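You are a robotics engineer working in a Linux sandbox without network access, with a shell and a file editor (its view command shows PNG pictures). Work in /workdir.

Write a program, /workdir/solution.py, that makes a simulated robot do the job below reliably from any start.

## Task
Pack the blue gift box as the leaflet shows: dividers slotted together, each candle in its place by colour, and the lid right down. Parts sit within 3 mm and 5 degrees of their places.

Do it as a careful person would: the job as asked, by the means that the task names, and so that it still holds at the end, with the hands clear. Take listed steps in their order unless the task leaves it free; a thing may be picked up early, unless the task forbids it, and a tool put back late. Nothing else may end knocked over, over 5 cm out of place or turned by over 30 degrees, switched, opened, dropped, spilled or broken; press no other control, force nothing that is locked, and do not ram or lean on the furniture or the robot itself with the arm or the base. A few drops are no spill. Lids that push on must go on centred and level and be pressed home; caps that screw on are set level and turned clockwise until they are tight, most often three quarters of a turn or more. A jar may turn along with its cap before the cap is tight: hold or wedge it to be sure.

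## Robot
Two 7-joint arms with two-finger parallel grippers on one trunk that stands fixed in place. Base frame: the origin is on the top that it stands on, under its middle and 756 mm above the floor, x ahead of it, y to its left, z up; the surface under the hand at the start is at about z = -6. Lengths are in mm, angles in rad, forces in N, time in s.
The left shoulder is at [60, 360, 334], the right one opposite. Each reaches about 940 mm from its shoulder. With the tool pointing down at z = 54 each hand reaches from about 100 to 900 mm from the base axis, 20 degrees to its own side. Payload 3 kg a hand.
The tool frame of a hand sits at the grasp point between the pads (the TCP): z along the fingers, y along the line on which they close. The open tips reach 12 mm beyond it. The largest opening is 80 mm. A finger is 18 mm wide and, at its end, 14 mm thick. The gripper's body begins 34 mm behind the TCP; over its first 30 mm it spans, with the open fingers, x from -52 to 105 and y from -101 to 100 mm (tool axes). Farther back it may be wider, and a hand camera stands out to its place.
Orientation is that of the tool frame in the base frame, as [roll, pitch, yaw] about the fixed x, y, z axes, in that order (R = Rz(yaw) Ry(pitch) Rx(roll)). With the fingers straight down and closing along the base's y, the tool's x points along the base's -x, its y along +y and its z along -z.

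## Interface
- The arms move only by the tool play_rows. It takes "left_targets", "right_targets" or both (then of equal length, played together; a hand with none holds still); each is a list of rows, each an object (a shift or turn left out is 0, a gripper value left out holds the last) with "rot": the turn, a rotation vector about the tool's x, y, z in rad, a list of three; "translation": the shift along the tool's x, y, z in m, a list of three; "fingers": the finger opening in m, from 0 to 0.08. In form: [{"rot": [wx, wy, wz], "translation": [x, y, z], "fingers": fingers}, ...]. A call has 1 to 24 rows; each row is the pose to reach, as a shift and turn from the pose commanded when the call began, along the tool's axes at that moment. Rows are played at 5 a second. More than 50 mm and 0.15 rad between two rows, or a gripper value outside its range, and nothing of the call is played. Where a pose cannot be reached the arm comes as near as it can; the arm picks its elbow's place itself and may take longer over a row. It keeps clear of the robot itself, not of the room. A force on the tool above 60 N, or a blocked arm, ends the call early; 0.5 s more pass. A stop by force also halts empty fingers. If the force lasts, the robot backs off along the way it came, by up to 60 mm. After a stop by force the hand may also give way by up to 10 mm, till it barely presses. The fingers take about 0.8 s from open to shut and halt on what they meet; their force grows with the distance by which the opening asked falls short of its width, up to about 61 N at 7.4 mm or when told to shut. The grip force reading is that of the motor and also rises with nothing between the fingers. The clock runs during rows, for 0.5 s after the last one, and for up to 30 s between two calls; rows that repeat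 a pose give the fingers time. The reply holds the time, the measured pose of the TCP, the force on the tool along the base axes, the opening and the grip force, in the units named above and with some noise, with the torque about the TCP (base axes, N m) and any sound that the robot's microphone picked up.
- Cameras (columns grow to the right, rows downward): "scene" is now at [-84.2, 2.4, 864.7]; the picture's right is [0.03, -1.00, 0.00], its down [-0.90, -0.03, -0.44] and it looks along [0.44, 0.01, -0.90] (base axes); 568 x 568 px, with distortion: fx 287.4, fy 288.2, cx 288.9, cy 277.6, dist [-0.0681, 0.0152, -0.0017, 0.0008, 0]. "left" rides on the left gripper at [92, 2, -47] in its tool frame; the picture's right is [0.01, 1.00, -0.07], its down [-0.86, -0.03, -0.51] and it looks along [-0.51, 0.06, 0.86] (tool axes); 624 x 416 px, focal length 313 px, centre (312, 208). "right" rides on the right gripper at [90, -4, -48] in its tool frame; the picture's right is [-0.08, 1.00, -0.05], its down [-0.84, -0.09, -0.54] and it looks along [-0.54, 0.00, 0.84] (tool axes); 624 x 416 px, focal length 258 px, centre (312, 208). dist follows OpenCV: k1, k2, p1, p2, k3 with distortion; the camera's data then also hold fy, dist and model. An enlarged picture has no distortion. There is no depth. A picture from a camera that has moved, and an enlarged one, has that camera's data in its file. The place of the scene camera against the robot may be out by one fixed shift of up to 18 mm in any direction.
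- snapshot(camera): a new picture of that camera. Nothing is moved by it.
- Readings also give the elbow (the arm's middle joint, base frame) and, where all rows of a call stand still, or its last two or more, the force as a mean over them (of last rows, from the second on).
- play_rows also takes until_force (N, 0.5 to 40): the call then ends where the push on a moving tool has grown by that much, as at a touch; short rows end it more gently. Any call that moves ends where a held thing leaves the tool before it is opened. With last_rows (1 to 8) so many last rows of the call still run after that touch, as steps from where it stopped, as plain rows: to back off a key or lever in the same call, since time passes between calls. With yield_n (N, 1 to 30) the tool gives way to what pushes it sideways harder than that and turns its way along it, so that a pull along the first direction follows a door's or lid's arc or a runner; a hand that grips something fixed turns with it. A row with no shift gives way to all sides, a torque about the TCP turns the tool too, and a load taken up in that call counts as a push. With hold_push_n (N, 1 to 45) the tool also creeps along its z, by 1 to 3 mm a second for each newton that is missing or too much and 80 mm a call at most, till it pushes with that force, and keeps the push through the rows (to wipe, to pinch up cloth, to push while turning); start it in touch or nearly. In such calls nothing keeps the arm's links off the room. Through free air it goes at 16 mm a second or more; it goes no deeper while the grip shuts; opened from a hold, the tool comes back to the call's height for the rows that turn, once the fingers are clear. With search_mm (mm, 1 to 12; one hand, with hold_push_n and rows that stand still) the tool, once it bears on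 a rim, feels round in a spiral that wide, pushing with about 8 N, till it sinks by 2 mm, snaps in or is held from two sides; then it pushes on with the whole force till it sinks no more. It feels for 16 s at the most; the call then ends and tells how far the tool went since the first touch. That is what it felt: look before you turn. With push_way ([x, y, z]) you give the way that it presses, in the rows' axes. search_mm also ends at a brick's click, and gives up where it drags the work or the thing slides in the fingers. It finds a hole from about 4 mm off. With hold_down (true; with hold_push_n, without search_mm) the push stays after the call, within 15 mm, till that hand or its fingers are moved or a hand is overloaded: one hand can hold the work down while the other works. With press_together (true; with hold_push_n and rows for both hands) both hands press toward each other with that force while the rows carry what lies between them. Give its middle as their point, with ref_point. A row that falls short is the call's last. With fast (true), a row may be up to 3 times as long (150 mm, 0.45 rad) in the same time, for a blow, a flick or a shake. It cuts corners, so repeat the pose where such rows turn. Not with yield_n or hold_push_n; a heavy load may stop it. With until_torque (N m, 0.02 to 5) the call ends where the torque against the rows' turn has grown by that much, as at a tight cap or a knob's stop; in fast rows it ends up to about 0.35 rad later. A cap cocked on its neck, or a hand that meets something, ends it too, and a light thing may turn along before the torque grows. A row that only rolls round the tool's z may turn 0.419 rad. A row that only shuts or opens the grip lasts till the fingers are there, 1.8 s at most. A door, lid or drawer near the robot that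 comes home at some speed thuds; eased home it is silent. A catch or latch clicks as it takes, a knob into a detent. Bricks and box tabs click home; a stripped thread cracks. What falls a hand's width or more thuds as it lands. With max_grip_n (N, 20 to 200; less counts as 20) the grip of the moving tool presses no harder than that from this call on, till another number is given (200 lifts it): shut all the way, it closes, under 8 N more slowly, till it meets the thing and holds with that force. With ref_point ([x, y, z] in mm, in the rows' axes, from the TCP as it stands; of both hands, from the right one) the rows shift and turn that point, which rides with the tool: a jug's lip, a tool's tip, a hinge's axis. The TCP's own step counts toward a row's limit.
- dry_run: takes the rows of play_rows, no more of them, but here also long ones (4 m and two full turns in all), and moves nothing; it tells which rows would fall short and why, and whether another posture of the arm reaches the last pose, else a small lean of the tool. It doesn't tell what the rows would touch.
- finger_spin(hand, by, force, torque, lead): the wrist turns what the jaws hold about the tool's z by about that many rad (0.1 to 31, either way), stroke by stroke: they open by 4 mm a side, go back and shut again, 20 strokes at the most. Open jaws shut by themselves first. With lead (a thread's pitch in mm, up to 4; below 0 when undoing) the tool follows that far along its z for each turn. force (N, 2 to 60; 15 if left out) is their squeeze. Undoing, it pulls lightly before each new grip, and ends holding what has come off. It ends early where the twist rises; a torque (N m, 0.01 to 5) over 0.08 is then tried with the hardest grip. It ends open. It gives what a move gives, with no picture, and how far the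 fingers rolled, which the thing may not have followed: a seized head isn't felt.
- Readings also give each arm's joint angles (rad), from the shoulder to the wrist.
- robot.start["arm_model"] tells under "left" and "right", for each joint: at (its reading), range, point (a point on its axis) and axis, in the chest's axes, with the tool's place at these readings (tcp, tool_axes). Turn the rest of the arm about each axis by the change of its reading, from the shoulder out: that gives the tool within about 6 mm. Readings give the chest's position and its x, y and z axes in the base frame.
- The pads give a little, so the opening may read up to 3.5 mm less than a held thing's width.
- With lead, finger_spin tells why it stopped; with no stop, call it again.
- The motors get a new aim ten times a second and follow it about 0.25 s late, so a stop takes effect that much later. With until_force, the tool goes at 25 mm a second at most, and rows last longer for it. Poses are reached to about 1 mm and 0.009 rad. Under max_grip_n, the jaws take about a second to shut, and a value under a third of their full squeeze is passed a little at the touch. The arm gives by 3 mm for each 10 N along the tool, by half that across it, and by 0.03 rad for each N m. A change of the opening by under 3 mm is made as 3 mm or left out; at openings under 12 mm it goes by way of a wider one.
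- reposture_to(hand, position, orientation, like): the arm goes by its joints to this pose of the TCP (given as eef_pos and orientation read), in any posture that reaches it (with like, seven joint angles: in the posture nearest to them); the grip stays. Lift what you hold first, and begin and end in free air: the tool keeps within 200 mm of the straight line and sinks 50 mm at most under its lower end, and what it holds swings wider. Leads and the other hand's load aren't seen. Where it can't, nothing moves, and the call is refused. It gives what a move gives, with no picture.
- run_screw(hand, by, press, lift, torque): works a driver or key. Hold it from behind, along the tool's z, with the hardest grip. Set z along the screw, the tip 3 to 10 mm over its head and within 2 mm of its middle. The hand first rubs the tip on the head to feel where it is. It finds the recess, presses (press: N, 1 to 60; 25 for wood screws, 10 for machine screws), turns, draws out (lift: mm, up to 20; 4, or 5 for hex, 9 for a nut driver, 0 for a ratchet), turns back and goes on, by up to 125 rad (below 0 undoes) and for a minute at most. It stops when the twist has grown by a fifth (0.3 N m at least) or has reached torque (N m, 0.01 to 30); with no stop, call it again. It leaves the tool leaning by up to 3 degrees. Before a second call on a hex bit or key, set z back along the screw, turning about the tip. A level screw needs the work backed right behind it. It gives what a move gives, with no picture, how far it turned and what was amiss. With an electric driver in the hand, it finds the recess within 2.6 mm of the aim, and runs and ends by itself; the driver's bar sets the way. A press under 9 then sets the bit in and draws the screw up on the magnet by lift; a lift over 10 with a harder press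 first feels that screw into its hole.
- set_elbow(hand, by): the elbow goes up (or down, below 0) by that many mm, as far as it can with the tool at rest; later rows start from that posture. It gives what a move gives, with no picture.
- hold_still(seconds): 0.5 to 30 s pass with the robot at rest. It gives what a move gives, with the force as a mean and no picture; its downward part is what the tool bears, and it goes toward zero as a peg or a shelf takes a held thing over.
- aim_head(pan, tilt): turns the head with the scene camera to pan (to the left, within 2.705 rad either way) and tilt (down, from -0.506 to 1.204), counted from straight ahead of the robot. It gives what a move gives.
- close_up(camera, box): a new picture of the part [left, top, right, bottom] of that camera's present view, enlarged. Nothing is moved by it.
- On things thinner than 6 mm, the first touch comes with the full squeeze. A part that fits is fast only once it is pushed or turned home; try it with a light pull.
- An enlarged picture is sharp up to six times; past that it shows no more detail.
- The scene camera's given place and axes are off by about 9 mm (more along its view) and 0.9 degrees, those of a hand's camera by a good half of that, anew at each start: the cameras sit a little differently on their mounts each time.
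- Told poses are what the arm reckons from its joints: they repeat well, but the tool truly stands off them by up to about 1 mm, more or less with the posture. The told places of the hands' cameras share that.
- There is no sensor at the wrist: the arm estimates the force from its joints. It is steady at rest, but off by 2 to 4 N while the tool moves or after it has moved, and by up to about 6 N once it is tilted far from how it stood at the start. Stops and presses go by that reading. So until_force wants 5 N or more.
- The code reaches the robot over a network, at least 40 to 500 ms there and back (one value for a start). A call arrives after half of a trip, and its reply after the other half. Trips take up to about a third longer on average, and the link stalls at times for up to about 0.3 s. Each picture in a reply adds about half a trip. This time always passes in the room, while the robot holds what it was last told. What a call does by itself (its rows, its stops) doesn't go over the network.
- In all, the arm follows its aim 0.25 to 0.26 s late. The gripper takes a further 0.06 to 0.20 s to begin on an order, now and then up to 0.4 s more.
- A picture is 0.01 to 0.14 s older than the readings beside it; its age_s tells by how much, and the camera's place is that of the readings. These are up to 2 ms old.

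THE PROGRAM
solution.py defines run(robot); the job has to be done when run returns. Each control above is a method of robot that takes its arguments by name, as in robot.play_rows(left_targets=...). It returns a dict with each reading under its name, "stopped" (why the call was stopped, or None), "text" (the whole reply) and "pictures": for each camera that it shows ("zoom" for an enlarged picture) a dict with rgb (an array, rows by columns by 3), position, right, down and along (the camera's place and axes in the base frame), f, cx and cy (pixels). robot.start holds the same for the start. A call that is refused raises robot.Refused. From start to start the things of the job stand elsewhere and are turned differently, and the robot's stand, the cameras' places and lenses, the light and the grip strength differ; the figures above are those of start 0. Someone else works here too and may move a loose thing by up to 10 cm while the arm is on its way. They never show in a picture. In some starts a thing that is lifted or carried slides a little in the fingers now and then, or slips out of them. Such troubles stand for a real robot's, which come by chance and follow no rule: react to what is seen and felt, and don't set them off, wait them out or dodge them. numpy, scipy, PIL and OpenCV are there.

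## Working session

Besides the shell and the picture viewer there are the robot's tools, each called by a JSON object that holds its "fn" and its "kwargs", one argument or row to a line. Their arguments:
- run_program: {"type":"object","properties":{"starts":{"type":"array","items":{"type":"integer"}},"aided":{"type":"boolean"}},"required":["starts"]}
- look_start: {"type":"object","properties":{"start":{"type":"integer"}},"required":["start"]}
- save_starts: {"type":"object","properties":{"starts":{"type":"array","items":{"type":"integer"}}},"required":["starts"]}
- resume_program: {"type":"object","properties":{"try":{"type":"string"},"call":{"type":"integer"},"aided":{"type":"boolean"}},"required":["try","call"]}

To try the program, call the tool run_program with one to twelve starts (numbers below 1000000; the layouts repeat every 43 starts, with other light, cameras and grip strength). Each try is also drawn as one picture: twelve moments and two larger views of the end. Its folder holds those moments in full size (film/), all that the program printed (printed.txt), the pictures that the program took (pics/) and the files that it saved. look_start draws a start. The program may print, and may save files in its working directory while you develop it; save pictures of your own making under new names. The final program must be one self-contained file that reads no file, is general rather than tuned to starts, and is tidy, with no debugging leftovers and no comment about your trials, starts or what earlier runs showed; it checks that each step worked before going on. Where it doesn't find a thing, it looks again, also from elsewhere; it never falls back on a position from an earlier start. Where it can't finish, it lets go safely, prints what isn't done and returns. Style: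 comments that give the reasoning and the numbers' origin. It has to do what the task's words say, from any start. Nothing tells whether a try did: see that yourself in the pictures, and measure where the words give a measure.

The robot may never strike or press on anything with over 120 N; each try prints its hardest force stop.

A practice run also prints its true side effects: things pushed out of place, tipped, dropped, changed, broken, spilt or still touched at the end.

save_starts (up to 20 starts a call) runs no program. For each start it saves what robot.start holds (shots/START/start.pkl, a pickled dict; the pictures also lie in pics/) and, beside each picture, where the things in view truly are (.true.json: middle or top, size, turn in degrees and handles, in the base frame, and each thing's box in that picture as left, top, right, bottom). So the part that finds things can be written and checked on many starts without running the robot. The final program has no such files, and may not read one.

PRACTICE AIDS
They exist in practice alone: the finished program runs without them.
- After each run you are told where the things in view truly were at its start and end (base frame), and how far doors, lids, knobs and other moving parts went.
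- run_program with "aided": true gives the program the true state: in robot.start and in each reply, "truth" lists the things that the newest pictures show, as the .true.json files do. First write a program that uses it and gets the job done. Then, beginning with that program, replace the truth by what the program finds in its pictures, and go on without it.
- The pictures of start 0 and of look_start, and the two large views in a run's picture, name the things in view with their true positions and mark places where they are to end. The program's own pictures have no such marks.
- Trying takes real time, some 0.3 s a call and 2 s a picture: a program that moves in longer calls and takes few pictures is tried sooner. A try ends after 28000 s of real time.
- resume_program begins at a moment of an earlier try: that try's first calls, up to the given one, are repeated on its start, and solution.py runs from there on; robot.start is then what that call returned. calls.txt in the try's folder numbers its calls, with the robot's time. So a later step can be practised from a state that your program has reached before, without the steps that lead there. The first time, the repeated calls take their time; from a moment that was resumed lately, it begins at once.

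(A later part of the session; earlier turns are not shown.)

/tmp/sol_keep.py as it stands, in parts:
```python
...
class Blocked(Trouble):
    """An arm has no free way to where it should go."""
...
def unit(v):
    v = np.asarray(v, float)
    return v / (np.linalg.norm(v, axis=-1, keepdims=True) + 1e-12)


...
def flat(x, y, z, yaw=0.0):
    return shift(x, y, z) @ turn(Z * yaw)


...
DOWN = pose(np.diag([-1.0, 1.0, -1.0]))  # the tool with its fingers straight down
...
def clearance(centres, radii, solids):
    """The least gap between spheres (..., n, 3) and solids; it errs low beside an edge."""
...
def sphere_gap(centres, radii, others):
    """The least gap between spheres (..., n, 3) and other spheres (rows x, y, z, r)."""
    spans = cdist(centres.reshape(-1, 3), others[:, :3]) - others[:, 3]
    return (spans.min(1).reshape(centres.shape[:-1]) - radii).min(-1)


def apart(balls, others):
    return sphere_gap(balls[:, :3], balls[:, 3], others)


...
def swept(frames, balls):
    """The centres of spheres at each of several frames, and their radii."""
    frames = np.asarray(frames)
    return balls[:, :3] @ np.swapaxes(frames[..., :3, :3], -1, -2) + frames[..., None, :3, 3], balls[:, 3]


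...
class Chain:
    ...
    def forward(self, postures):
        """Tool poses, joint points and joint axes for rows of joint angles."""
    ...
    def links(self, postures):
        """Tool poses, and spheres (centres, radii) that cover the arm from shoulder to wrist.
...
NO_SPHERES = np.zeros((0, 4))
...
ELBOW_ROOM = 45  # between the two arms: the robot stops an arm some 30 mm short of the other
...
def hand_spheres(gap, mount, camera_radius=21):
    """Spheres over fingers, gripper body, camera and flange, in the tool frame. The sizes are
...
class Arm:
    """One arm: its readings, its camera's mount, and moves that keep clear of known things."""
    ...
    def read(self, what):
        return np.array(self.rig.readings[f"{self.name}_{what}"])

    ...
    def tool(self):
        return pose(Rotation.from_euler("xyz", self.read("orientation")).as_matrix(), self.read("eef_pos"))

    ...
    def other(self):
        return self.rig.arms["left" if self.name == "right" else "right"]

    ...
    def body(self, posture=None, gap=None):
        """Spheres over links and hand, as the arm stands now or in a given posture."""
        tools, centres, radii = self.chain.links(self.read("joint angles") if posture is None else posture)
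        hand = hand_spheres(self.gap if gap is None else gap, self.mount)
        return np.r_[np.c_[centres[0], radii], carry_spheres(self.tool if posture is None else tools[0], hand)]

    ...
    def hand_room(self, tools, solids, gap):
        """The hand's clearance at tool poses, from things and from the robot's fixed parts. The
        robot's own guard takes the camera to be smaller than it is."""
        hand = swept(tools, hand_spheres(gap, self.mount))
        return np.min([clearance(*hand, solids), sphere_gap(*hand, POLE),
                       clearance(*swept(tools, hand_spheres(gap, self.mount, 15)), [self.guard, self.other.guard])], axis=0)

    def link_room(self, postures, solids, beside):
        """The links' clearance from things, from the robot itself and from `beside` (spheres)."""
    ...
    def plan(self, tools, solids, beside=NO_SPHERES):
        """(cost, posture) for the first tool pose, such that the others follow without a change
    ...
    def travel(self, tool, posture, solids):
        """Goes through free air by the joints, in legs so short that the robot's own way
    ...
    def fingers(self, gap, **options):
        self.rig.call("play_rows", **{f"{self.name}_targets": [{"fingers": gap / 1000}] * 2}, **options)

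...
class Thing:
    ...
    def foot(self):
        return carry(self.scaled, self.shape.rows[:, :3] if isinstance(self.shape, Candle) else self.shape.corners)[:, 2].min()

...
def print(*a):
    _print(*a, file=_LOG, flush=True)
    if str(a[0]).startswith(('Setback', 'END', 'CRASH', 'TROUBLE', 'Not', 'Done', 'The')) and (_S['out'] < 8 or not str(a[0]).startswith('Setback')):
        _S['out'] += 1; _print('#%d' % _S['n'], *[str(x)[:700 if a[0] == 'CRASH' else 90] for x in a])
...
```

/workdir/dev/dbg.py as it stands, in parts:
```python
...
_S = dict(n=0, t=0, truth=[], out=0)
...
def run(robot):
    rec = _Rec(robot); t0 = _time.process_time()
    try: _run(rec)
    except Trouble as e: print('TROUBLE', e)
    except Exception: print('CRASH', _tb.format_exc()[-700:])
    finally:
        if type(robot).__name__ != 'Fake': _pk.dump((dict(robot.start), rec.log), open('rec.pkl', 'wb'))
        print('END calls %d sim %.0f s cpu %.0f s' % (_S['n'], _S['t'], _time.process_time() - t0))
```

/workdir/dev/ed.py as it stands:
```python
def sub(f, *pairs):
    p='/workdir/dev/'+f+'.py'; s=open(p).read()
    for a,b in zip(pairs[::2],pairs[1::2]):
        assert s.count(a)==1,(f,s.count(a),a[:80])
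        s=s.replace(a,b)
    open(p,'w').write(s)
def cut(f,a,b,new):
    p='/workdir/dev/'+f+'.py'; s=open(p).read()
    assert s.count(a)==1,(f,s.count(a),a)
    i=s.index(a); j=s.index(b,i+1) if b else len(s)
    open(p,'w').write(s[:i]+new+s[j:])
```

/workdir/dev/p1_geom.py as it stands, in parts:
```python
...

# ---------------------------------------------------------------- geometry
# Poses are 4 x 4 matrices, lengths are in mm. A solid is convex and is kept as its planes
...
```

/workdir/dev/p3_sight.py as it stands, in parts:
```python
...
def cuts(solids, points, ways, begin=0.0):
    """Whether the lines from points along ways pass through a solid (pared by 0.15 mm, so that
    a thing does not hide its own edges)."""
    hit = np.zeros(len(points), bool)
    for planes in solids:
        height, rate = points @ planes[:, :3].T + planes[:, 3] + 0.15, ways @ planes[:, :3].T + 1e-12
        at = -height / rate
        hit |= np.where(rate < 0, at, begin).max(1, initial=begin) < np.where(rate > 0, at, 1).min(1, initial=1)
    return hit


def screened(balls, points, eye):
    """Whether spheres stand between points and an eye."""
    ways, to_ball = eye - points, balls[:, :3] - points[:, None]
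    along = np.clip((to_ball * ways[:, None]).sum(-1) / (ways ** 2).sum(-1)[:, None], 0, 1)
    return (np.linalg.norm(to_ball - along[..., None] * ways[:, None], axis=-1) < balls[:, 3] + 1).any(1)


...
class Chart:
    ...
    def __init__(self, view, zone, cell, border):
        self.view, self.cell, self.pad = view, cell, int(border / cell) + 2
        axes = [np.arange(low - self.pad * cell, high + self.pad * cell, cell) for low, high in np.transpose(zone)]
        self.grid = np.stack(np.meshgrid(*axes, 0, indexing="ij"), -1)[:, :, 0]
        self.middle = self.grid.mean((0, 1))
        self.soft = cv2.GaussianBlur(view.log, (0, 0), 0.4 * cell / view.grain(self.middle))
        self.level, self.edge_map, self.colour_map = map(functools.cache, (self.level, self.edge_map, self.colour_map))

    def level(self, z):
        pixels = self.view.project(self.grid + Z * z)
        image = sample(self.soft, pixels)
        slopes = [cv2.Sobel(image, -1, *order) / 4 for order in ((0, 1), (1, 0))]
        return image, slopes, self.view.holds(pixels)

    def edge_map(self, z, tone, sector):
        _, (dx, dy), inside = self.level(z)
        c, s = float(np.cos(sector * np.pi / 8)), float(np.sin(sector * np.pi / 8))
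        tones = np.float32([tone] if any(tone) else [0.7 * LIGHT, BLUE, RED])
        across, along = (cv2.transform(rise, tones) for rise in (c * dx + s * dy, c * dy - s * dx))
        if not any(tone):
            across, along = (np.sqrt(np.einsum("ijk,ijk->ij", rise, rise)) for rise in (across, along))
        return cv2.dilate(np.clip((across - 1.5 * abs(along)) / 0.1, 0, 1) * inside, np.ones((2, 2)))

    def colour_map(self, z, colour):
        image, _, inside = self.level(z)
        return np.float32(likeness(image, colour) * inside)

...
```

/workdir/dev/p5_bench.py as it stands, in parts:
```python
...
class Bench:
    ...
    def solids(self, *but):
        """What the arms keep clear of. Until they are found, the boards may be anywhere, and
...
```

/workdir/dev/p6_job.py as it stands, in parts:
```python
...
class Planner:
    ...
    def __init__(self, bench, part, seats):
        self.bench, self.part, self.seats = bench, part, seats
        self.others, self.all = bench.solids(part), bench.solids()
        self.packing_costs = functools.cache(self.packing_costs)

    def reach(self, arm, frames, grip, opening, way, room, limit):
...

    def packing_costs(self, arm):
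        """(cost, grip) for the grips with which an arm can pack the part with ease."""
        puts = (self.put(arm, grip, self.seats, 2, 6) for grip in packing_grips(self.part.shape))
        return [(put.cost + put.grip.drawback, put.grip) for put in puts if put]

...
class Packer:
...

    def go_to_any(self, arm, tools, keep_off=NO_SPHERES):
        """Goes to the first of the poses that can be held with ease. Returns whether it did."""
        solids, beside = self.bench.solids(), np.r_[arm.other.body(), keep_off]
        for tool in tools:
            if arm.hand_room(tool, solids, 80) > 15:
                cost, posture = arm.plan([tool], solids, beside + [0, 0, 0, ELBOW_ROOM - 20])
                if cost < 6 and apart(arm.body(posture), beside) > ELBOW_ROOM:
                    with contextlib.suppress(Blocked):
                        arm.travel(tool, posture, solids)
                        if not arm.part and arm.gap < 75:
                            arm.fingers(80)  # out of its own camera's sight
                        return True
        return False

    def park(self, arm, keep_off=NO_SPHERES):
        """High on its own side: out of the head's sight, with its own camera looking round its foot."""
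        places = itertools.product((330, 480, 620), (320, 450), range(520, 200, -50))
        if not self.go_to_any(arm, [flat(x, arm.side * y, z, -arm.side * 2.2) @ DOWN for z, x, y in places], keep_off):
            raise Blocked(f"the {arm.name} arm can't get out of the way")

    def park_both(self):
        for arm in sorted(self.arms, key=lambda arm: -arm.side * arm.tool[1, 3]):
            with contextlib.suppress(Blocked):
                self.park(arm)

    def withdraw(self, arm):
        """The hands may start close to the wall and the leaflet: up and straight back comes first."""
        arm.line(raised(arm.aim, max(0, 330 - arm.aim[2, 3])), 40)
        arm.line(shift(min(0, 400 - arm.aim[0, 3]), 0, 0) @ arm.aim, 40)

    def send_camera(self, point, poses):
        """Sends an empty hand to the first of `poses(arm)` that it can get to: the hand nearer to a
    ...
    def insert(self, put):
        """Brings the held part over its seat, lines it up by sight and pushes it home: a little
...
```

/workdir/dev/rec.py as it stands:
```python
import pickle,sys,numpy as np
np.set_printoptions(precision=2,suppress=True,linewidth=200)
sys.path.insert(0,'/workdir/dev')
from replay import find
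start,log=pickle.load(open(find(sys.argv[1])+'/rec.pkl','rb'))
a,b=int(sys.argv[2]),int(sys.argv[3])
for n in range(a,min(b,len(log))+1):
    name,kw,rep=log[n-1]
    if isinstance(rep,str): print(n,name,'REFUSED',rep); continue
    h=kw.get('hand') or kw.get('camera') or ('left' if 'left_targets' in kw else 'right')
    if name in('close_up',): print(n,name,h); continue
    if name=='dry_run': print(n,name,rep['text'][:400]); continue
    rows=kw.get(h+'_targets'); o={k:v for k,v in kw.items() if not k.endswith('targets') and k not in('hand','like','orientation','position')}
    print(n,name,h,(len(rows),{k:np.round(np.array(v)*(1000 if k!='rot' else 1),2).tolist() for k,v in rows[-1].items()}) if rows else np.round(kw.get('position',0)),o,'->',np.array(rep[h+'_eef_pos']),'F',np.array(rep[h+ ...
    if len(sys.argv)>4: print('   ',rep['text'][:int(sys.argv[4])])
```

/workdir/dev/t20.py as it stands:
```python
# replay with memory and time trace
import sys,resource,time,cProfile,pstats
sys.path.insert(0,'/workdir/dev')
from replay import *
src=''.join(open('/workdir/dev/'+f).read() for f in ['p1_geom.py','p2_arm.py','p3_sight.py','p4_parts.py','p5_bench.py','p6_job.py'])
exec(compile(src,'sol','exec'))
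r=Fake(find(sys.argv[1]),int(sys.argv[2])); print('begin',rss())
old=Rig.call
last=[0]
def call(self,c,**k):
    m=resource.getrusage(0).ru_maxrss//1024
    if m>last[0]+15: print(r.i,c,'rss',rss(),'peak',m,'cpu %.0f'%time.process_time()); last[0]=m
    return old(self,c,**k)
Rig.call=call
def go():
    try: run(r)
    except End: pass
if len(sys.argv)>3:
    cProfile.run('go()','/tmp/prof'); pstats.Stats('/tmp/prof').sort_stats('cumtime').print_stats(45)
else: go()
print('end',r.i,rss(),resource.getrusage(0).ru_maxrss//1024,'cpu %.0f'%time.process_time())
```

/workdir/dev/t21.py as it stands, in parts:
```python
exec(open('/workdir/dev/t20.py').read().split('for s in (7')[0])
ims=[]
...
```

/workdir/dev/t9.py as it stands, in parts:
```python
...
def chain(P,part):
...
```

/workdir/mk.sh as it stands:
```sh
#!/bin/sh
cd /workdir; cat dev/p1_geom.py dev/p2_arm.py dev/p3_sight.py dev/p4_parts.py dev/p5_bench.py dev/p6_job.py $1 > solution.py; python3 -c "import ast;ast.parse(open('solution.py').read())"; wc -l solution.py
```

```bash
cd /workdir && python3 - <<'EOF'
import sys; sys.path.insert(0,'/workdir/dev')
from ed import *
sub('p1_geom','''# ---------------------------------------------------------------- geometry''','''def remembered(method):
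    """Keeps a method's results in its object, so that they are freed along with it."""
    @functools.wraps(method)
    def recall(self, *arguments):
        results = vars(self).setdefault("results", {})
        if (method, arguments) not in results:
            results[method, arguments] = method(self, *arguments)
        return results[method, arguments]

    return recall


# ---------------------------------------------------------------- geometry''')
sub('p3_sight','''        self.level, self.edge_map, self.colour_map = map(functools.cache, (self.level, self.edge_map, self.colour_map))
''','','    def level(self','    @remembered\n    def level(self','    def edge_map(self','    @remembered\n    def edge_map(self','    def colour_map(self','    @remembered\n    def colour_map(self')
sub('p6_job','''        self.packing_costs = functools.cache(self.packing_costs)
''','','    def packing_costs(self','    @remembered\n    def packing_costs(self')
EOF
cat > /tmp/x.py <<'EOF'
import sys
sys.argv=['x','027_start15','400']
s=open('/workdir/dev/t20.py').read()
s=s.replace("Rig.call=call","""Rig.call=call
def fin(self):
    import pickle
    sol=self.bench.solids()
    for arm in self.arms:
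        q=arm.read('joint angles'); hand=hand_spheres(arm.gap,arm.mount); beside=arm.other.body()+[0,0,0,20]
        T=arm.chain.forward(q)[0]
        print(arm.name,q,arm.tool[:3,3],arm.link_room(q[None],sol,beside),sphere_gap(*swept(T,hand),beside),clearance(*swept(T,hand),sol),arm.hand_room(T,[],arm.gap))
        print([round(float(clearance(*[x[...,3:,:] if x.ndim>1 else x[3:] for x in arm.chain.links(q)[1:]],[s])[0])) for s in sol[:9]])
    oroute=Arm.route
    def route(self,g,s):
        t=time.process_time()
        try: return oroute(self,g,s)
        except Blocked as e: print(e,g.round(2),'%.1f'%(time.process_time()-t)); raise
    Arm.route=route
    self.park_both()
Packer.finish=fin""")
exec(s)
EOF
python3 /tmp/x.py | grep -v -E "^(miss|marks)" | head -40; python3 dev/rec.py 027_start15 390 397
```

```text
begin 95
0 play_rows rss 113 peak 118 cpu 1
9 close_up rss 189 peak 204 cpu 3
left [ 1.311 -0.295  0.19   2.875  2.168 -0.426 -1.318] [224.3 108.9 207.2] [21.60148565] [51.24685104] [136.90838085] [42.75582435]
[298, 287, 540, 298, 353, 858, 68, 628, 452]
right [ 0.763  0.169  0.086  2.429 -0.031  0.545 -0.44 ] [383.8   9.5 138.1] [21.60148565] [54.92752321] [51.14810095] [254.41560558]
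[293, 282, 277, 376, 801, 445, 516, 271, 211]
no free way for the left arm [-0.51 -0.8  -0.04  2.78 -0.03  1.16 -2.73] 0.7
no free way for the left arm [-0.37 -0.89 -0.03  2.83 -0.03  1.21 -2.58] 0.7
no free way for the left arm [-0.23 -0.96  0.    2.86  0.    1.24 -2.43] 0.7
no free way for the left arm [-0.05 -0.99  0.01  2.87  0.01  1.26 -2.25] 0.7
no free way for the left arm [ 0.17 -0.98 -0.01  2.87 -0.01  1.25 -2.04] 0.6
no free way for the left arm [ 0.3  -0.92  0.03  2.84  0.02  1.22 -1.89] 0.6
no free way for the left arm [ 0.45 -0.84  0.04  2.8   0.04  1.18 -1.74] 0.6
no free way for the left arm [-0.35 -0.38 -0.04  2.47 -0.01  1.05 -2.58] 0.6
no free way for the left arm [-0.23 -0.43 -0.04  2.52 -0.02  1.05 -2.46] 0.6
no free way for the left arm [-0.11 -0.47 -0.04  2.55 -0.02  1.06 -2.34] 0.6
no free way for the left arm [-0.01 -0.48 -0.02  2.56 -0.01  1.06 -2.22] 0.6
no free way for the left arm [ 0.1  -0.48 -0.    2.56 -0.    1.06 -2.1 ] 0.6
no free way for the left arm [ 0.22 -0.45  0.01  2.53  0.01  1.06 -1.98] 0.6
no free way for the left arm [ 0.34 -0.4   0.01  2.5   0.    1.05 -1.86] 0.6
no free way for the left arm [-0.51 -0.8  -0.03  2.39 -0.02  1.55 -2.73] 0.6
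no free way for the left arm [-0.36 -0.87 -0.02  2.43 -0.02  1.58 -2.58] 0.6
no free way for the left arm [-0.18 -0.92 -0.03  2.46 -0.02  1.61 -2.4 ] 0.6
no free way for the left arm [-0.01 -0.94 -0.02  2.47 -0.02  1.62 -2.22] 0.6
no free way for the left arm [ 0.17 -0.94 -0.01  2.46 -0.01  1.61 -2.04] 0.7
no free way for the left arm [ 0.35 -0.9  -0.01  2.44 -0.01  1.59 -1.86] 0.6
no free way for the left arm [ 0.44 -0.83  0.04  2.41  0.03  1.56 -1.74] 0.7
no free way for the left arm [-0.35 -0.43 -0.03  2.14 -0.01  1.44 -2.58] 0.6
no free way for the left arm [-0.23 -0.49 -0.04  2.18 -0.02  1.45 -2.46] 0.6
no free way for the left arm [-0.11 -0.52 -0.03  2.2  -0.02  1.46 -2.34] 0.6
no free way for the left arm [-0.   -0.53 -0.02  2.21 -0.01  1.46 -2.22] 0.6
no free way for the left arm [ 0.1  -0.53 -0.    2.21 -0.    1.46 -2.1 ] 0.6
no free way for the left arm [ 0.21 -0.5   0.01  2.19  0.    1.45 -1.98] 0.6
no free way for the left arm [ 0.34 -0.46  0.01  2.15  0.    1.44 -1.86] 0.6
no free way for the left arm [-0.43 -0.65 -0.06  1.92 -0.04  1.87 -2.7 ] 0.7
no free way for the left arm [-0.3  -0.71 -0.05  1.96 -0.04  1.89 -2.55] 0.7
no free way for the left arm [-0.17 -0.75 -0.03  1.98 -0.02  1.91 -2.4 ] 0.7
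no free way for the left arm [ 0.   -0.77 -0.02  1.99 -0.01  1.92 -2.22] 0.6
no free way for the left arm [ 0.17 -0.76 -0.01  1.99 -0.01  1.92 -2.04] 0.6
390 play_rows right (7, {'translation': [-0.05, 0.03, 12.77], 'rot': [0.0, 0.0, 0.0]}) {'until_force': 8} -> [383.9   9.5  74.5] F [-1.3  0.2  0. ] gap 16.1 q [ 0.79  0.34  0.06  2.41 -0.06  0.4  -0.42] None
391 play_rows right (8, {'translation': [-0.04, 0.03, 11.5], 'rot': [0.0, 0.0, 0.0]}) {} -> [384.6   9.8  70.3] F [-5.8 -2.2 16.9] gap 16.1 q [ 0.78  0.35  0.06  2.41 -0.06  0.38 -0.42] None
392 play_rows right (2, {'fingers': 23.3}) {} -> [384.7   9.8  70.6] F [-1.3  0.   0.6] gap 22.9 q [ 0.78  0.35  0.06  2.41 -0.06  0.38 -0.42] None
393 play_rows right (8, {'translation': [0.29, -0.2, -75.0], 'rot': [0.0, 0.0, 0.0]}) {} -> [384.1   9.1 138.3] F [-0.9 -0.9  0.2] gap 22.9 q [ 0.76  0.17  0.09  2.43 -0.03  0.55 -0.44] None
394 play_rows right (2, {'fingers': 80.0}) {} -> [383.8   9.5 138.1] F [-0.9 -0.9  0.4] gap 80.0 q [ 0.76  0.17  0.09  2.43 -0.03  0.55 -0.44] None
395 close_up right
396 close_up left
397 reposture_to right [ 320. -520.  330.] {} -> [ 320.  -520.   330.3] F [-0.8 -0.3  0.7] gap 80.0 q [-0.42 -0.8  -0.12  2.77 -0.09  1.17 -2.67] None
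```

View /workdir/runs/027_start15/film.png

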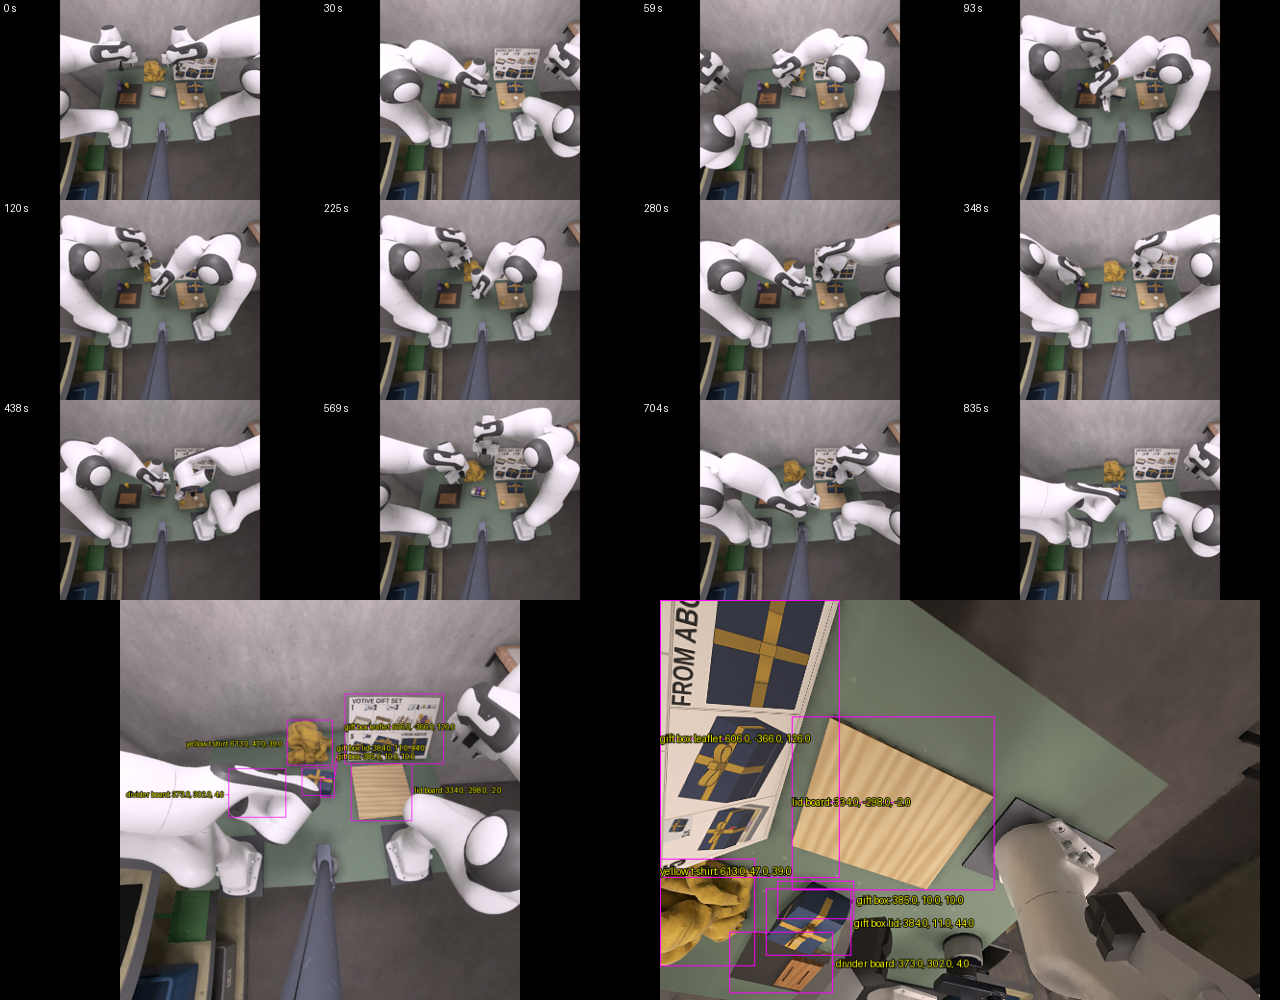

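```bash
cd /workdir && python3 - <<'EOF'
import sys; sys.path.insert(0,'/workdir/dev')
from ed import *
sub('p3_sight','''        height, rate = points @ planes[:, :3].T + planes[:, 3] + 0.15, ways @ planes[:, :3].T + 1e-12
        at = -height / rate
        hit |= np.where(rate < 0, at, begin).max(1, initial=begin) < np.where(rate > 0, at, 1).min(1, initial=1)
''','''        height, rate = planes[:, :3] @ points.T + planes[:, 3:] + 0.15, planes[:, :3] @ ways.T + 1e-12
        at = -height / rate
        hit |= np.where(rate < 0, at, begin).max(0, initial=begin) < np.where(rate > 0, at, 1).min(0, initial=1)
''','''    ways, to_ball = eye - points, balls[:, :3] - points[:, None]
    along = np.clip((to_ball * ways[:, None]).sum(-1) / (ways ** 2).sum(-1)[:, None], 0, 1)
    return (np.linalg.norm(to_ball - along[..., None] * ways[:, None], axis=-1) < balls[:, 3] + 1).any(1)
''','''    ways, centres = points - eye, balls[:, :3] - eye
    abreast = unit(ways) @ centres.T
    nearest = np.clip(abreast, 0, np.linalg.norm(ways, axis=1, keepdims=True))
    return ((centres ** 2).sum(1) + nearest * (nearest - 2 * abreast) < (balls[:, 3] + 1) ** 2).any(1)
''')
cut('p6_job','    def go_to_any(self','    def withdraw(self','''    def go_to_any(self, arm, tools, keep_off=NO_SPHERES):
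        """Goes to the first of the poses that can be held with ease. Returns whether it did.
        With no way to five such poses, the arm is taken to be hemmed in."""
        solids, beside = self.bench.solids(), np.r_[arm.other.body(), keep_off]
        plans = ((tool, *arm.plan([tool], solids, beside + [0, 0, 0, ELBOW_ROOM - 20]))
                 for tool in tools if arm.hand_room(tool, solids, 80) > 15)
        easy = ((tool, posture) for tool, cost, posture in plans if cost < 6 and apart(arm.body(posture), beside) > ELBOW_ROOM)
        for tool, posture in itertools.islice(easy, 5):
            with contextlib.suppress(Blocked):
                arm.travel(tool, posture, solids)
                if not arm.part and arm.gap < 75:
                    arm.fingers(80)  # out of its own camera's sight
                return True
        return False

    def park(self, arm, keep_off=NO_SPHERES):
        """High on its own side: out of the head's sight, with its own camera looking round its foot.
        If the other arm hems it in, that one goes first."""
        places = list(itertools.product((330, 480, 620), (320, 450), range(520, 200, -50)))
        for mover in (arm, arm.other, arm):
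            tools = [flat(x, mover.side * y, z, -mover.side * 2.2) @ DOWN for z, x, y in places]
            if self.go_to_any(mover, tools, keep_off if mover is arm else NO_SPHERES) and mover is arm:
                return
        raise Blocked(f"the {arm.name} arm can't get out of the way")

    def park_both(self):
        for arm in sorted(self.arms, key=lambda arm: -arm.side * arm.tool[1, 3]):
            with contextlib.suppress(Blocked):
                self.park(arm)

''')
sub('dbg',"print('END calls %d sim %.0f s cpu %.0f s' % (_S['n'], _S['t'], _time.process_time() - t0))","import resource; print('END calls %d sim %.0f s cpu %.0f s mem %d' % (_S['n'], _S['t'], _time.process_time() - t0, resource.getrusage(0).ru_maxrss // 1024))")
EOF
python3 dev/t20.py 027_start15 400 | grep -v -E "^(miss|marks)"; ./mk.sh dev/dbg.py
```

```text
begin 95
0 play_rows rss 113 peak 117 cpu 1
9 close_up rss 189 peak 203 cpu 2
end 397 197 203 cpu 62
2274 solution.py
```

{"fn": "run_program", "kwargs": {
  "starts": [7,14,13,23,10,11,17,18],
  "aided": true
}}

```text
start 7: the program ran to its end; ended at 650 s after 407 calls; force stops 0; side effects: none; picture: runs/028_start7/film.png
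truly, at the start (base frame, mm): gift box middle [230.0, -54.0, 10.0], turned -122.0 degrees; long divider middle [210.0, 240.0, 22.0], turned 97.0 degrees; short divider middle [254.0, 246.0, 22.0], turned 97.0 degrees; short divider middle [298.0, 251.0, 22.0], turned 97.0 degrees; cream votive middle [417.0, 362.0, 32.0], turned 116.0 degrees; purple votive middle [146.0, -216.0, 21.0], turned -137.0 degrees; yellow votive middle [391.0, 142.0, 32.0], turned -117.0 degrees; yellow votive middle [194.0, -309.0, 32.0], turned -152.0 degrees; purple votive middle [343.0, 341.0, 32.0], turned 12.0 degrees; cream votive middle [224.0, -226.0, 32.0], turned 8.0 degrees; gift box lid middle [386.0, -336.0, 36.0], turned 136.0 degrees; yellow t-shirt middle [577.0, 41.0, 38.0], its own corners (two of the hem, then the upper outer ends) [[477.0, 77.0, -6.0], [509.0, 61.0, -6.0], [482.0, -4.0, 23.0], [483.0, 10.0, -4.0]], the middle of its top edge [637.0, 22.0, 71.0], 12% lying open; divider board middle [294.0, 251.0, 4.0], turned -83.0 degrees; gift box leaflet middle [597.0, -360.0, 125.0], turned -87.0 degrees
truly, at the end (base frame, mm): gift box middle [230.0, -54.0, 10.0], turned -122.0 degrees; gift box lid middle [230.0, -53.0, 47.0], turned -122.0 degrees; lid board middle [329.0, -314.0, -2.0], turned -87.0 degrees; gift box leaflet middle [597.0, -360.0, 125.0], turned -87.0 degrees; divider board middle [293.0, 251.0, 4.0], turned -83.0 degrees
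#116 Setback: the short divider caught on an edge.
#407 Done: the box is packed and shut.
#407 END calls 407 sim 650 s cpu 61 s mem 225

start 14: the program ran to its end; ended at 635 s after 409 calls; force stops 0; side effects: none; picture: runs/028_start14/film.png
truly, at the start (base frame, mm): gift box middle [342.0, -14.0, 12.0], turned 29.0 degrees; long divider middle [290.0, 258.0, 24.0], turned 90.0 degrees; short divider middle [333.0, 257.0, 24.0], turned 90.0 degrees; short divider middle [376.0, 257.0, 24.0], turned 90.0 degrees; cream votive middle [371.0, 148.0, 33.0], turned 4.0 degrees; yellow votive middle [415.0, 254.0, 33.0], turned 64.0 degrees; yellow votive middle [174.0, -346.0, 14.0], turned -91.0 degrees; purple votive middle [476.0, 282.0, 33.0], turned -37.0 degrees; cream votive middle [257.0, -274.0, 34.0], turned 172.0 degrees; gift box lid middle [420.0, -283.0, 37.0], turned -179.0 degrees; divider board middle [371.0, 257.0, 6.0], turned -90.0 degrees; lid board middle [381.0, -338.0, 1.0], turned -82.0 degrees; gift box leaflet middle [656.0, -395.0, 128.0], turned -86.0 degrees
truly, at the end (base frame, mm): gift box middle [343.0, -14.0, 12.0], turned 29.0 degrees; long divider middle [343.0, -15.0, 13.0], turned 29.0 degrees; short divider middle [363.0, -4.0, 13.0], turned 120.0 degrees; short divider middle [323.0, -26.0, 13.0], turned -61.0 degrees; cream votive middle [314.0, -58.0, 26.0], turned -26.0 degrees; yellow votive middle [394.0, -12.0, 26.0], turned 78.0 degrees; purple votive middle [354.0, -35.0, 26.0], turned -22.0 degrees; gift box lid middle [344.0, -14.0, 47.0], turned -150.0 degrees; lid board middle [381.0, -338.0, 1.0], turned -82.0 degrees; divider board middle [371.0, 257.0, 6.0], turned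 -90.0 degrees; gift box leaflet middle [656.0, -395.0, 128.0], turned -86.0 degrees
#330 Setback: the yellow candle has shifted in the fingers.
#409 Done: the box is packed and shut.
#409 END calls 409 sim 635 s cpu 54 s mem 235

start 13: the program ran to its end; ended at 635 s after 402 calls; force stops 0; side effects: none; picture: runs/028_start13/film.png
truly, at the start (base frame, mm): gift box middle [343.0, 52.0, 12.0], turned 155.0 degrees; long divider middle [298.0, 288.0, 24.0], turned 81.0 degrees; short divider middle [341.0, 281.0, 24.0], turned 81.0 degrees; short divider middle [385.0, 275.0, 24.0], turned 81.0 degrees; cream votive middle [243.0, -270.0, 34.0], turned -45.0 degrees; purple votive middle [202.0, -343.0, 34.0], turned 164.0 degrees; yellow votive middle [515.0, 359.0, 34.0], turned -25.0 degrees; yellow votive middle [241.0, -404.0, 34.0], turned -114.0 degrees; purple votive middle [415.0, 146.0, 34.0], turned 22.0 degrees; cream votive middle [336.0, 176.0, 34.0], turned -123.0 degrees; gift box lid middle [366.0, -279.0, 38.0], turned -88.0 degrees; yellow t-shirt middle [630.0, 14.0, 41.0], its own corners (two of the hem, then the upper outer ends) [[534.0, 60.0, -4.0], [565.0, 41.0, -4.0], [531.0, -22.0, 25.0], [534.0, -8.0, -1.0]], the middle of its top edge [688.0, -10.0, 73.0], 12% lying open; gift box leaflet middle [589.0, -364.0, 127.0], turned -94.0 degrees; divider board middle [380.0, 276.0, 6.0], turned -99.0 degrees; lid board middle [326.0, -301.0, 0.0], turned -90.0 degrees
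truly, at the end (base frame, mm): gift box middle [343.0, 52.0, 12.0], turned 155.0 degrees; yellow votive middle [376.0, 10.0, 26.0], turned -80.0 degrees; gift box lid middle [344.0, 53.0, 48.0], turned -25.0 degrees; lid board middle [326.0, -301.0, 0.0], turned -90.0 degrees; gift box leaflet middle [589.0, -364.0, 127.0], turned -94.0 degrees; divider board middle [380.0, 276.0, 6.0], turned -99.0 degrees
#184 Setback: no free way for the right arm.
#402 Done: the box is packed and shut.
#402 END calls 402 sim 635 s cpu 64 s mem 222

start 23: the program ran to its end; ended at 808 s after 486 calls; force stops 0; side effects: none; picture: runs/028_start23/film.png
truly, at the start (base frame, mm): gift box middle [272.0, -21.0, 17.0], turned -171.0 degrees; long divider middle [220.0, 207.0, 29.0], turned 98.0 degrees; short divider middle [263.0, 212.0, 29.0], turned 98.0 degrees; short divider middle [306.0, 218.0, 29.0], turned 98.0 degrees; cream votive middle [496.0, 217.0, 19.0], turned 100.0 degrees; purple votive middle [225.0, -185.0, 19.0], turned 3.0 degrees; yellow votive middle [247.0, 333.0, 38.0], turned 129.0 degrees; yellow votive middle [279.0, -383.0, 39.0], turned 76.0 degrees; purple votive middle [388.0, 212.0, 38.0], turned -115.0 degrees; cream votive middle [247.0, -476.0, 39.0], turned 174.0 degrees; gift box lid middle [396.0, -339.0, 42.0], turned -175.0 degrees; yellow t-shirt middle [594.0, 18.0, 46.0], its own corners (two of the hem, then the upper outer ends) [[493.0, 50.0, 1.0], [525.0, 35.0, 1.0], [501.0, -31.0, 30.0], [501.0, -17.0, 4.0]], the middle of its top edge [654.0, 1.0, 78.0], 12% lying open; gift box leaflet middle [633.0, -375.0, 132.0], turned -85.0 degrees; divider board middle [301.0, 217.0, 11.0], turned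 -82.0 degrees; lid board middle [358.0, -362.0, 5.0], turned -85.0 degrees
truly, at the end (base frame, mm): gift box middle [273.0, -22.0, 17.0], turned -171.0 degrees; cream votive middle [316.0, 7.0, 31.0], turned -55.0 degrees; purple votive middle [276.0, -45.0, 31.0], turned 179.0 degrees; gift box lid middle [274.0, -23.0, 53.0], turned -171.0 degrees; lid board middle [358.0, -362.0, 5.0], turned -85.0 degrees; gift box leaflet middle [633.0, -375.0, 132.0], turned -85.0 degrees; divider board middle [301.0, 217.0, 11.0], turned -82.0 degrees
#270 Setback: the cream candle isn't in the fingers.
#486 Done: the box is packed and shut.
#486 END calls 486 sim 808 s cpu 99 s mem 227

start 10: the program ran to its end; ended at 680 s after 427 calls; force stops 0; side effects: none; picture: runs/028_start10/film.png
truly, at the start (base frame, mm): gift box middle [298.0, 51.0, 15.0], turned 179.0 degrees; long divider middle [254.0, 306.0, 27.0], turned 87.0 degrees; short divider middle [296.0, 304.0, 27.0], turned 87.0 degrees; short divider middle [339.0, 301.0, 27.0], turned 87.0 degrees; cream votive middle [286.0, 183.0, 36.0], turned 147.0 degrees; purple votive middle [237.0, -138.0, 37.0], turned -84.0 degrees; yellow votive middle [388.0, 203.0, 36.0], turned 68.0 degrees; yellow votive middle [188.0, -337.0, 37.0], turned -42.0 degrees; purple votive middle [351.0, 407.0, 36.0], turned 47.0 degrees; cream votive middle [160.0, -148.0, 26.0], turned 131.0 degrees; gift box lid middle [356.0, -281.0, 41.0], turned 97.0 degrees; yellow t-shirt middle [592.0, 83.0, 44.0], its own corners (two of the hem, then the upper outer ends) [[494.0, 125.0, 0.0], [525.0, 107.0, 0.0], [494.0, 44.0, 29.0], [496.0, 57.0, 2.0]], the middle of its top edge [650.0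, 61.0, 77.0], 12% lying open; gift box leaflet middle [588.0, -318.0, 131.0], turned -90.0 degrees; divider board middle [334.0, 302.0, 9.0], turned -93.0 degrees; lid board middle [327.0, -245.0, 4.0], turned -92.0 degrees
truly, at the end (base frame, mm): gift box middle [298.0, 51.0, 15.0], turned 179.0 degrees; yellow votive middle [344.0, 27.0, 28.0], turned 79.0 degrees; purple votive middle [298.0, 28.0, 28.0], turned -25.0 degrees; gift box lid middle [299.0, 51.0, 50.0], turned 179.0 degrees; divider board middle [334.0, 302.0, 9.0], turned -93.0 degrees; gift box leaflet middle [588.0, -318.0, 131.0], turned -90.0 degrees; lid board middle [327.0, -245.0, 4.0], turned -92.0 degrees
#427 Done: the box is packed and shut.
#427 END calls 427 sim 680 s cpu 55 s mem 226

start 11: the program ran to its end; ended at 735 s after 456 calls; force stops 0; side effects: none; picture: runs/028_start11/film.png
truly, at the start (base frame, mm): gift box middle [430.0, -74.0, 16.0], turned -50.0 degrees; long divider middle [269.0, 215.0, 28.0], turned 94.0 degrees; short divider middle [313.0, 217.0, 28.0], turned 94.0 degrees; short divider middle [357.0, 220.0, 28.0], turned 94.0 degrees; cream votive middle [483.0, 335.0, 37.0], turned -15.0 degrees; purple votive middle [438.0, 225.0, 38.0], turned 109.0 degrees; yellow votive middle [301.0, -457.0, 37.0], turned 16.0 degrees; yellow votive middle [282.0, -299.0, 37.0], turned -90.0 degrees; purple votive middle [365.0, 116.0, 38.0], turned -170.0 degrees; cream votive middle [274.0, -238.0, 37.0], turned 115.0 degrees; gift box lid middle [465.0, -336.0, 41.0], turned -114.0 degrees; gift box leaflet middle [673.0, -368.0, 131.0], turned -84.0 degrees; lid board middle [409.0, -345.0, 3.0], turned -85.0 degrees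; yellow t-shirt middle [634.0, 31.0, 44.0], its own corners (two of the hem, then the upper outer ends) [[532.0, 63.0, 0.0], [565.0, 48.0, 0.0], [541.0, -18.0, 29.0], [541.0, -5.0, 2.0]], the middle of its top edge [694.0, 15.0, 77.0], 12% lying open; divider board middle [352.0, 220.0, 9.0], turned -86.0 degrees
truly, at the end (base frame, mm): gift box middle [431.0, -74.0, 16.0], turned -50.0 degrees; cream votive middle [480.0, -96.0, 30.0], turned -68.0 degrees; purple votive middle [449.0, -59.0, 30.0], turned 56.0 degrees; gift box lid middle [430.0, -75.0, 52.0], turned -50.0 degrees; lid board middle [409.0, -345.0, 3.0], turned -85.0 degrees; divider board middle [352.0, 220.0, 9.0], turned -86.0 degrees
#188 Setback: the cream candle isn't where it was.
#249 Setback: the yellow candle isn't in the fingers.
#266 Setback: the yellow candle isn't where it was.
#456 Done: the box is packed and shut.
#456 END calls 456 sim 735 s cpu 73 s mem 233

start 17: the program ran to its end; ended at 862 s after 450 calls; force stops 0; side effects: none; picture: runs/028_start17/film.png
truly, at the start (base frame, mm): gift box middle [402.0, 42.0, 14.0], turned -47.0 degrees; long divider middle [297.0, 312.0, 26.0], turned 86.0 degrees; short divider middle [341.0, 309.0, 26.0], turned 86.0 degrees; short divider middle [385.0, 306.0, 26.0], turned 86.0 degrees; cream votive middle [323.0, 196.0, 35.0], turned 123.0 degrees; purple votive middle [225.0, -186.0, 36.0], turned -39.0 degrees; yellow votive middle [473.0, 297.0, 35.0], turned -151.0 degrees; yellow votive middle [274.0, -178.0, 36.0], turned -164.0 degrees; purple votive middle [468.0, 206.0, 35.0], turned -31.0 degrees; cream votive middle [208.0, -368.0, 36.0], turned -90.0 degrees; gift box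 lid middle [357.0, -296.0, 39.0], turned 163.0 degrees; yellow t-shirt middle [609.0, 39.0, 42.0], its own corners (two of the hem, then the upper outer ends) [[513.0, 85.0, -2.0], [544.0, 66.0, -2.0], [510.0, 4.0, 27.0], [512.0, 18.0, 0.0]], the middle of its top edge [666.0, 15.0, 75.0], 12% lying open; gift box leaflet middle [595.0, -352.0, 129.0], turned -92.0 degrees; divider board middle [380.0, 306.0, 7.0], turned -94.0 degrees
truly, at the end (base frame, mm): gift box middle [407.0, 40.0, 14.0], turned -47.0 degrees; short divider middle [391.0, 57.0, 15.0], turned 43.0 degrees; short divider middle [423.0, 22.0, 15.0], turned 43.0 degrees; yellow votive middle [421.0, -9.0, 27.0], turned 165.0 degrees; purple votive middle [423.0, 56.0, 27.0], turned -66.0 degrees; gift box lid middle [407.0, 41.0, 50.0], turned 133.0 degrees; divider board middle [380.0, 306.0, 7.0], turned -94.0 degrees; lid board middle [323.0, -293.0, 2.0], turned -95.0 degrees; gift box leaflet middle [595.0, -352.0, 129.0], turned -92.0 degrees
#142 Setback: the purple candle isn't where it was.
#311 Setback: there is no room for that grip on the cream candle.
#333 Setback: there is no room for that grip on the cream candle.
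#345 Setback: there is no room for that grip on the cream candle.
#450 Done: the box is packed and shut.
#450 END calls 450 sim 862 s cpu 105 s mem 221

start 18: the program ran to its end; ended at 641 s after 436 calls; force stops 0; side effects: none; picture: runs/028_start18/film.png
truly, at the start (base frame, mm): gift box middle [365.0, 62.0, 17.0], turned -122.0 degrees; long divider middle [251.0, 294.0, 29.0], turned 101.0 degrees; short divider middle [295.0, 303.0, 29.0], turned 101.0 degrees; short divider middle [339.0, 312.0, 29.0], turned 101.0 degrees; cream votive middle [283.0, -213.0, 40.0], turned -42.0 degrees; purple votive middle [210.0, -187.0, 28.0], turned -136.0 degrees; yellow votive middle [300.0, 429.0, 39.0], turned -56.0 degrees; yellow votive middle [454.0, 303.0, 39.0], turned 134.0 degrees; purple votive middle [464.0, 240.0, 39.0], turned -173.0 degrees; cream votive middle [253.0, -361.0, 40.0], turned -49.0 degrees; gift box lid middle [463.0, -282.0, 44.0], turned 126.0 degrees; gift box leaflet middle [661.0, -263.0, 132.0], turned -86.0 degrees; yellow t-shirt middle [622.0, 121.0, 45.0], its own corners (two of the hem, then the upper outer ends) [[521.0, 153.0, 1.0], [554.0, 138.0, 1.0], [530.0, 72.0, 30.0], [530.0, 86.0, 3.0]], the middle of its top edge [683.0, 106.0, 78.0], 12% lying open; lid board middle [371.0, -263.0, 5.0], turned -91.0 degrees; divider board middle [334.0, 311.0, 11.0], turned -79.0 degrees
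truly, at the end (base frame, mm): gift box middle [365.0, 63.0, 17.0], turned -122.0 degrees; yellow votive middle [411.0, 91.0, 31.0], turned 148.0 degrees; purple votive middle [386.0, 49.0, 31.0], turned -141.0 degrees; gift box lid middle [365.0, 64.0, 54.0], turned 58.0 degrees; divider board middle [334.0, 311.0, 11.0], turned -79.0 degrees; lid board middle [371.0, -263.0, 5.0], turned -91.0 degrees
#157 Setback: the purple candle isn't where it was.
#394 Setback: the box isn't where it was.
#436 Done: the box is packed and shut.
#436 END calls 436 sim 641 s cpu 55 s mem 242
```

```bash
cd /workdir; cat > lg.sh <<'EOF'
#!/bin/sh
# lg.sh run from to
awk -v a=$2 -v b=$3 '/^#/{n=substr($1,2)+0} n>=a && n<=b' /workdir/runs/$1/log.txt | cut -c1-${4:-215}
EOF
chmod +x lg.sh; echo 7; ./lg.sh 028_start7 90 135; echo 13; ./lg.sh 028_start13 170 200; echo 18; ./lg.sh 028_start18 380 410
```

```text
7
#92 t161 sight left short divider@[298. 251.  23.] True -> 1.76 ERR[0.1 1.4 1.2] tilt 0
#95 t164 sight left short divider@[298. 252.  23.] False -> 0.62 ERR[-0.1  1.9  1.2] tilt 0
#106 t179 measure_held  -> short divider box [229.6 -53.8  -7.5   0.    0.   57.7] grip [ 19.2   0.   36.2   0.3 -11.2  -0. ] sup (0.94,0.80,0.79,0.64) gap 1.7 right ERR[-0.5 -0.  -0.7] tilt 0
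#109 t184 measure_held  -> short divider box [229.6 -54.   -7.3   0.    0.   57.7] grip [ 19.1   0.   36.5   0.3 -11.3  -0. ] sup (0.94,0.78,0.70,0.47) gap 1.7 right ERR[-0.1 -0.1 -0.4] tilt 0
#116 t199 lower  -> 10.8 F[-0.4  0.9  0.5]
Setback: the short divider caught on an edge.
#123 t207 measure_held  -> short divider box [229.8 -53.8  -7.4   0.    0.   57.7] grip [ 19.1   0.1  36.4   0.3 -11.   -0. ] sup (0.94,0.81,0.58,0.81) gap 1.7 right ERR[-0.5  0.   0.1] tilt 0
#126 t210 measure_held  -> short divider box [229.9 -53.6  -7.5   0.    0.   57.7] grip [ 19.    0.1  36.5   0.3 -11.   -0. ] sup (0.93,0.80,0.77,0.38) gap 1.7 right ERR[-0.4  0.3 -0.5] tilt 0
13
#171 t248 measure_held  -> purple candle box [343.1  51.4  -5.   -0.    0.  -25.1] grip [-2.  -0.1 48.1  0.  -1.3  0. ] sup (0.93,0.97,0.73,0.66) gap 39.0 right ERR[-0.3  0.2 -0.9] tilt 1
#175 t258 lower  -> -0.2 F[-0.5 -1.9 -0.8]
miss purple candle [ 0.2 -0.1 -0.1] 0.0
#180 t263 miss  -> 0.05 ERR[ 1.1  0.1 -0.6] tilt 0 sup (0.55,0.84)
#180 t263 fetch  -> purple candle@[ 196. -335.   19.] right d4.4 c7.9(36 deg) w39 / NONE
Setback: no free way for the right arm.
#193 t297 locate  -> 3 views purple candle@[ 202. -344.   30.] 0.72 z-axis [0. 0. 1.] ERR[ 0.1 -0.6 -0.3] tilt 0
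marks 0.33918701175006366 0.045
#193 t297 fetch  -> purple candle@[ 202. -344.   30.] right d3.2 c3.8(46 deg) w39 / right d3.2 c1.8(46 deg) w39
#197 t310 sight right purple candle@[ 202. -344.   30.] True -> 0.46 ERR[ 0.3 -1.  -0.3] tilt 0
#200 t313 sight right purple candle@[ 202. -344.   30.] False -> 0.41 ERR[-0.  -0.8 -0.3] tilt 0
18
#381 t562 sight right lid@[ 462. -282.   32.] False -> 0.83 ERR[-1.4  0.9 -1. ] tilt 0
#391 t576 measure_held  -> lid box [365.5  61.9  -0.2   0.    0.   58.3] grip [ 0.3  0.3 58.1 -0.1  0.4  0. ] sup (None,0.68,0.75,0.73) gap 17.5 left ERR[-0.8 -1.1 -0.6] tilt 0
#394 t579 measure_held  !! the box isn't where it was
Setback: the box isn't where it was.
#400 t591 overview [363.3  60.6  16.7] -> None
#405 t594 search  -> box@[364.  61.  17.] 0.93; rack@[295. 303.  16.] 1.00; lid@[365.  62. 117.] 0.90; leaflet@[ 656. -262.  135.] 0.97; long divider@[364.  61.  18.] 0.75; short divider@[352.  40.  17.] 0.75; short
#405 t594 find box@[363.  61.  17.] -> None
```

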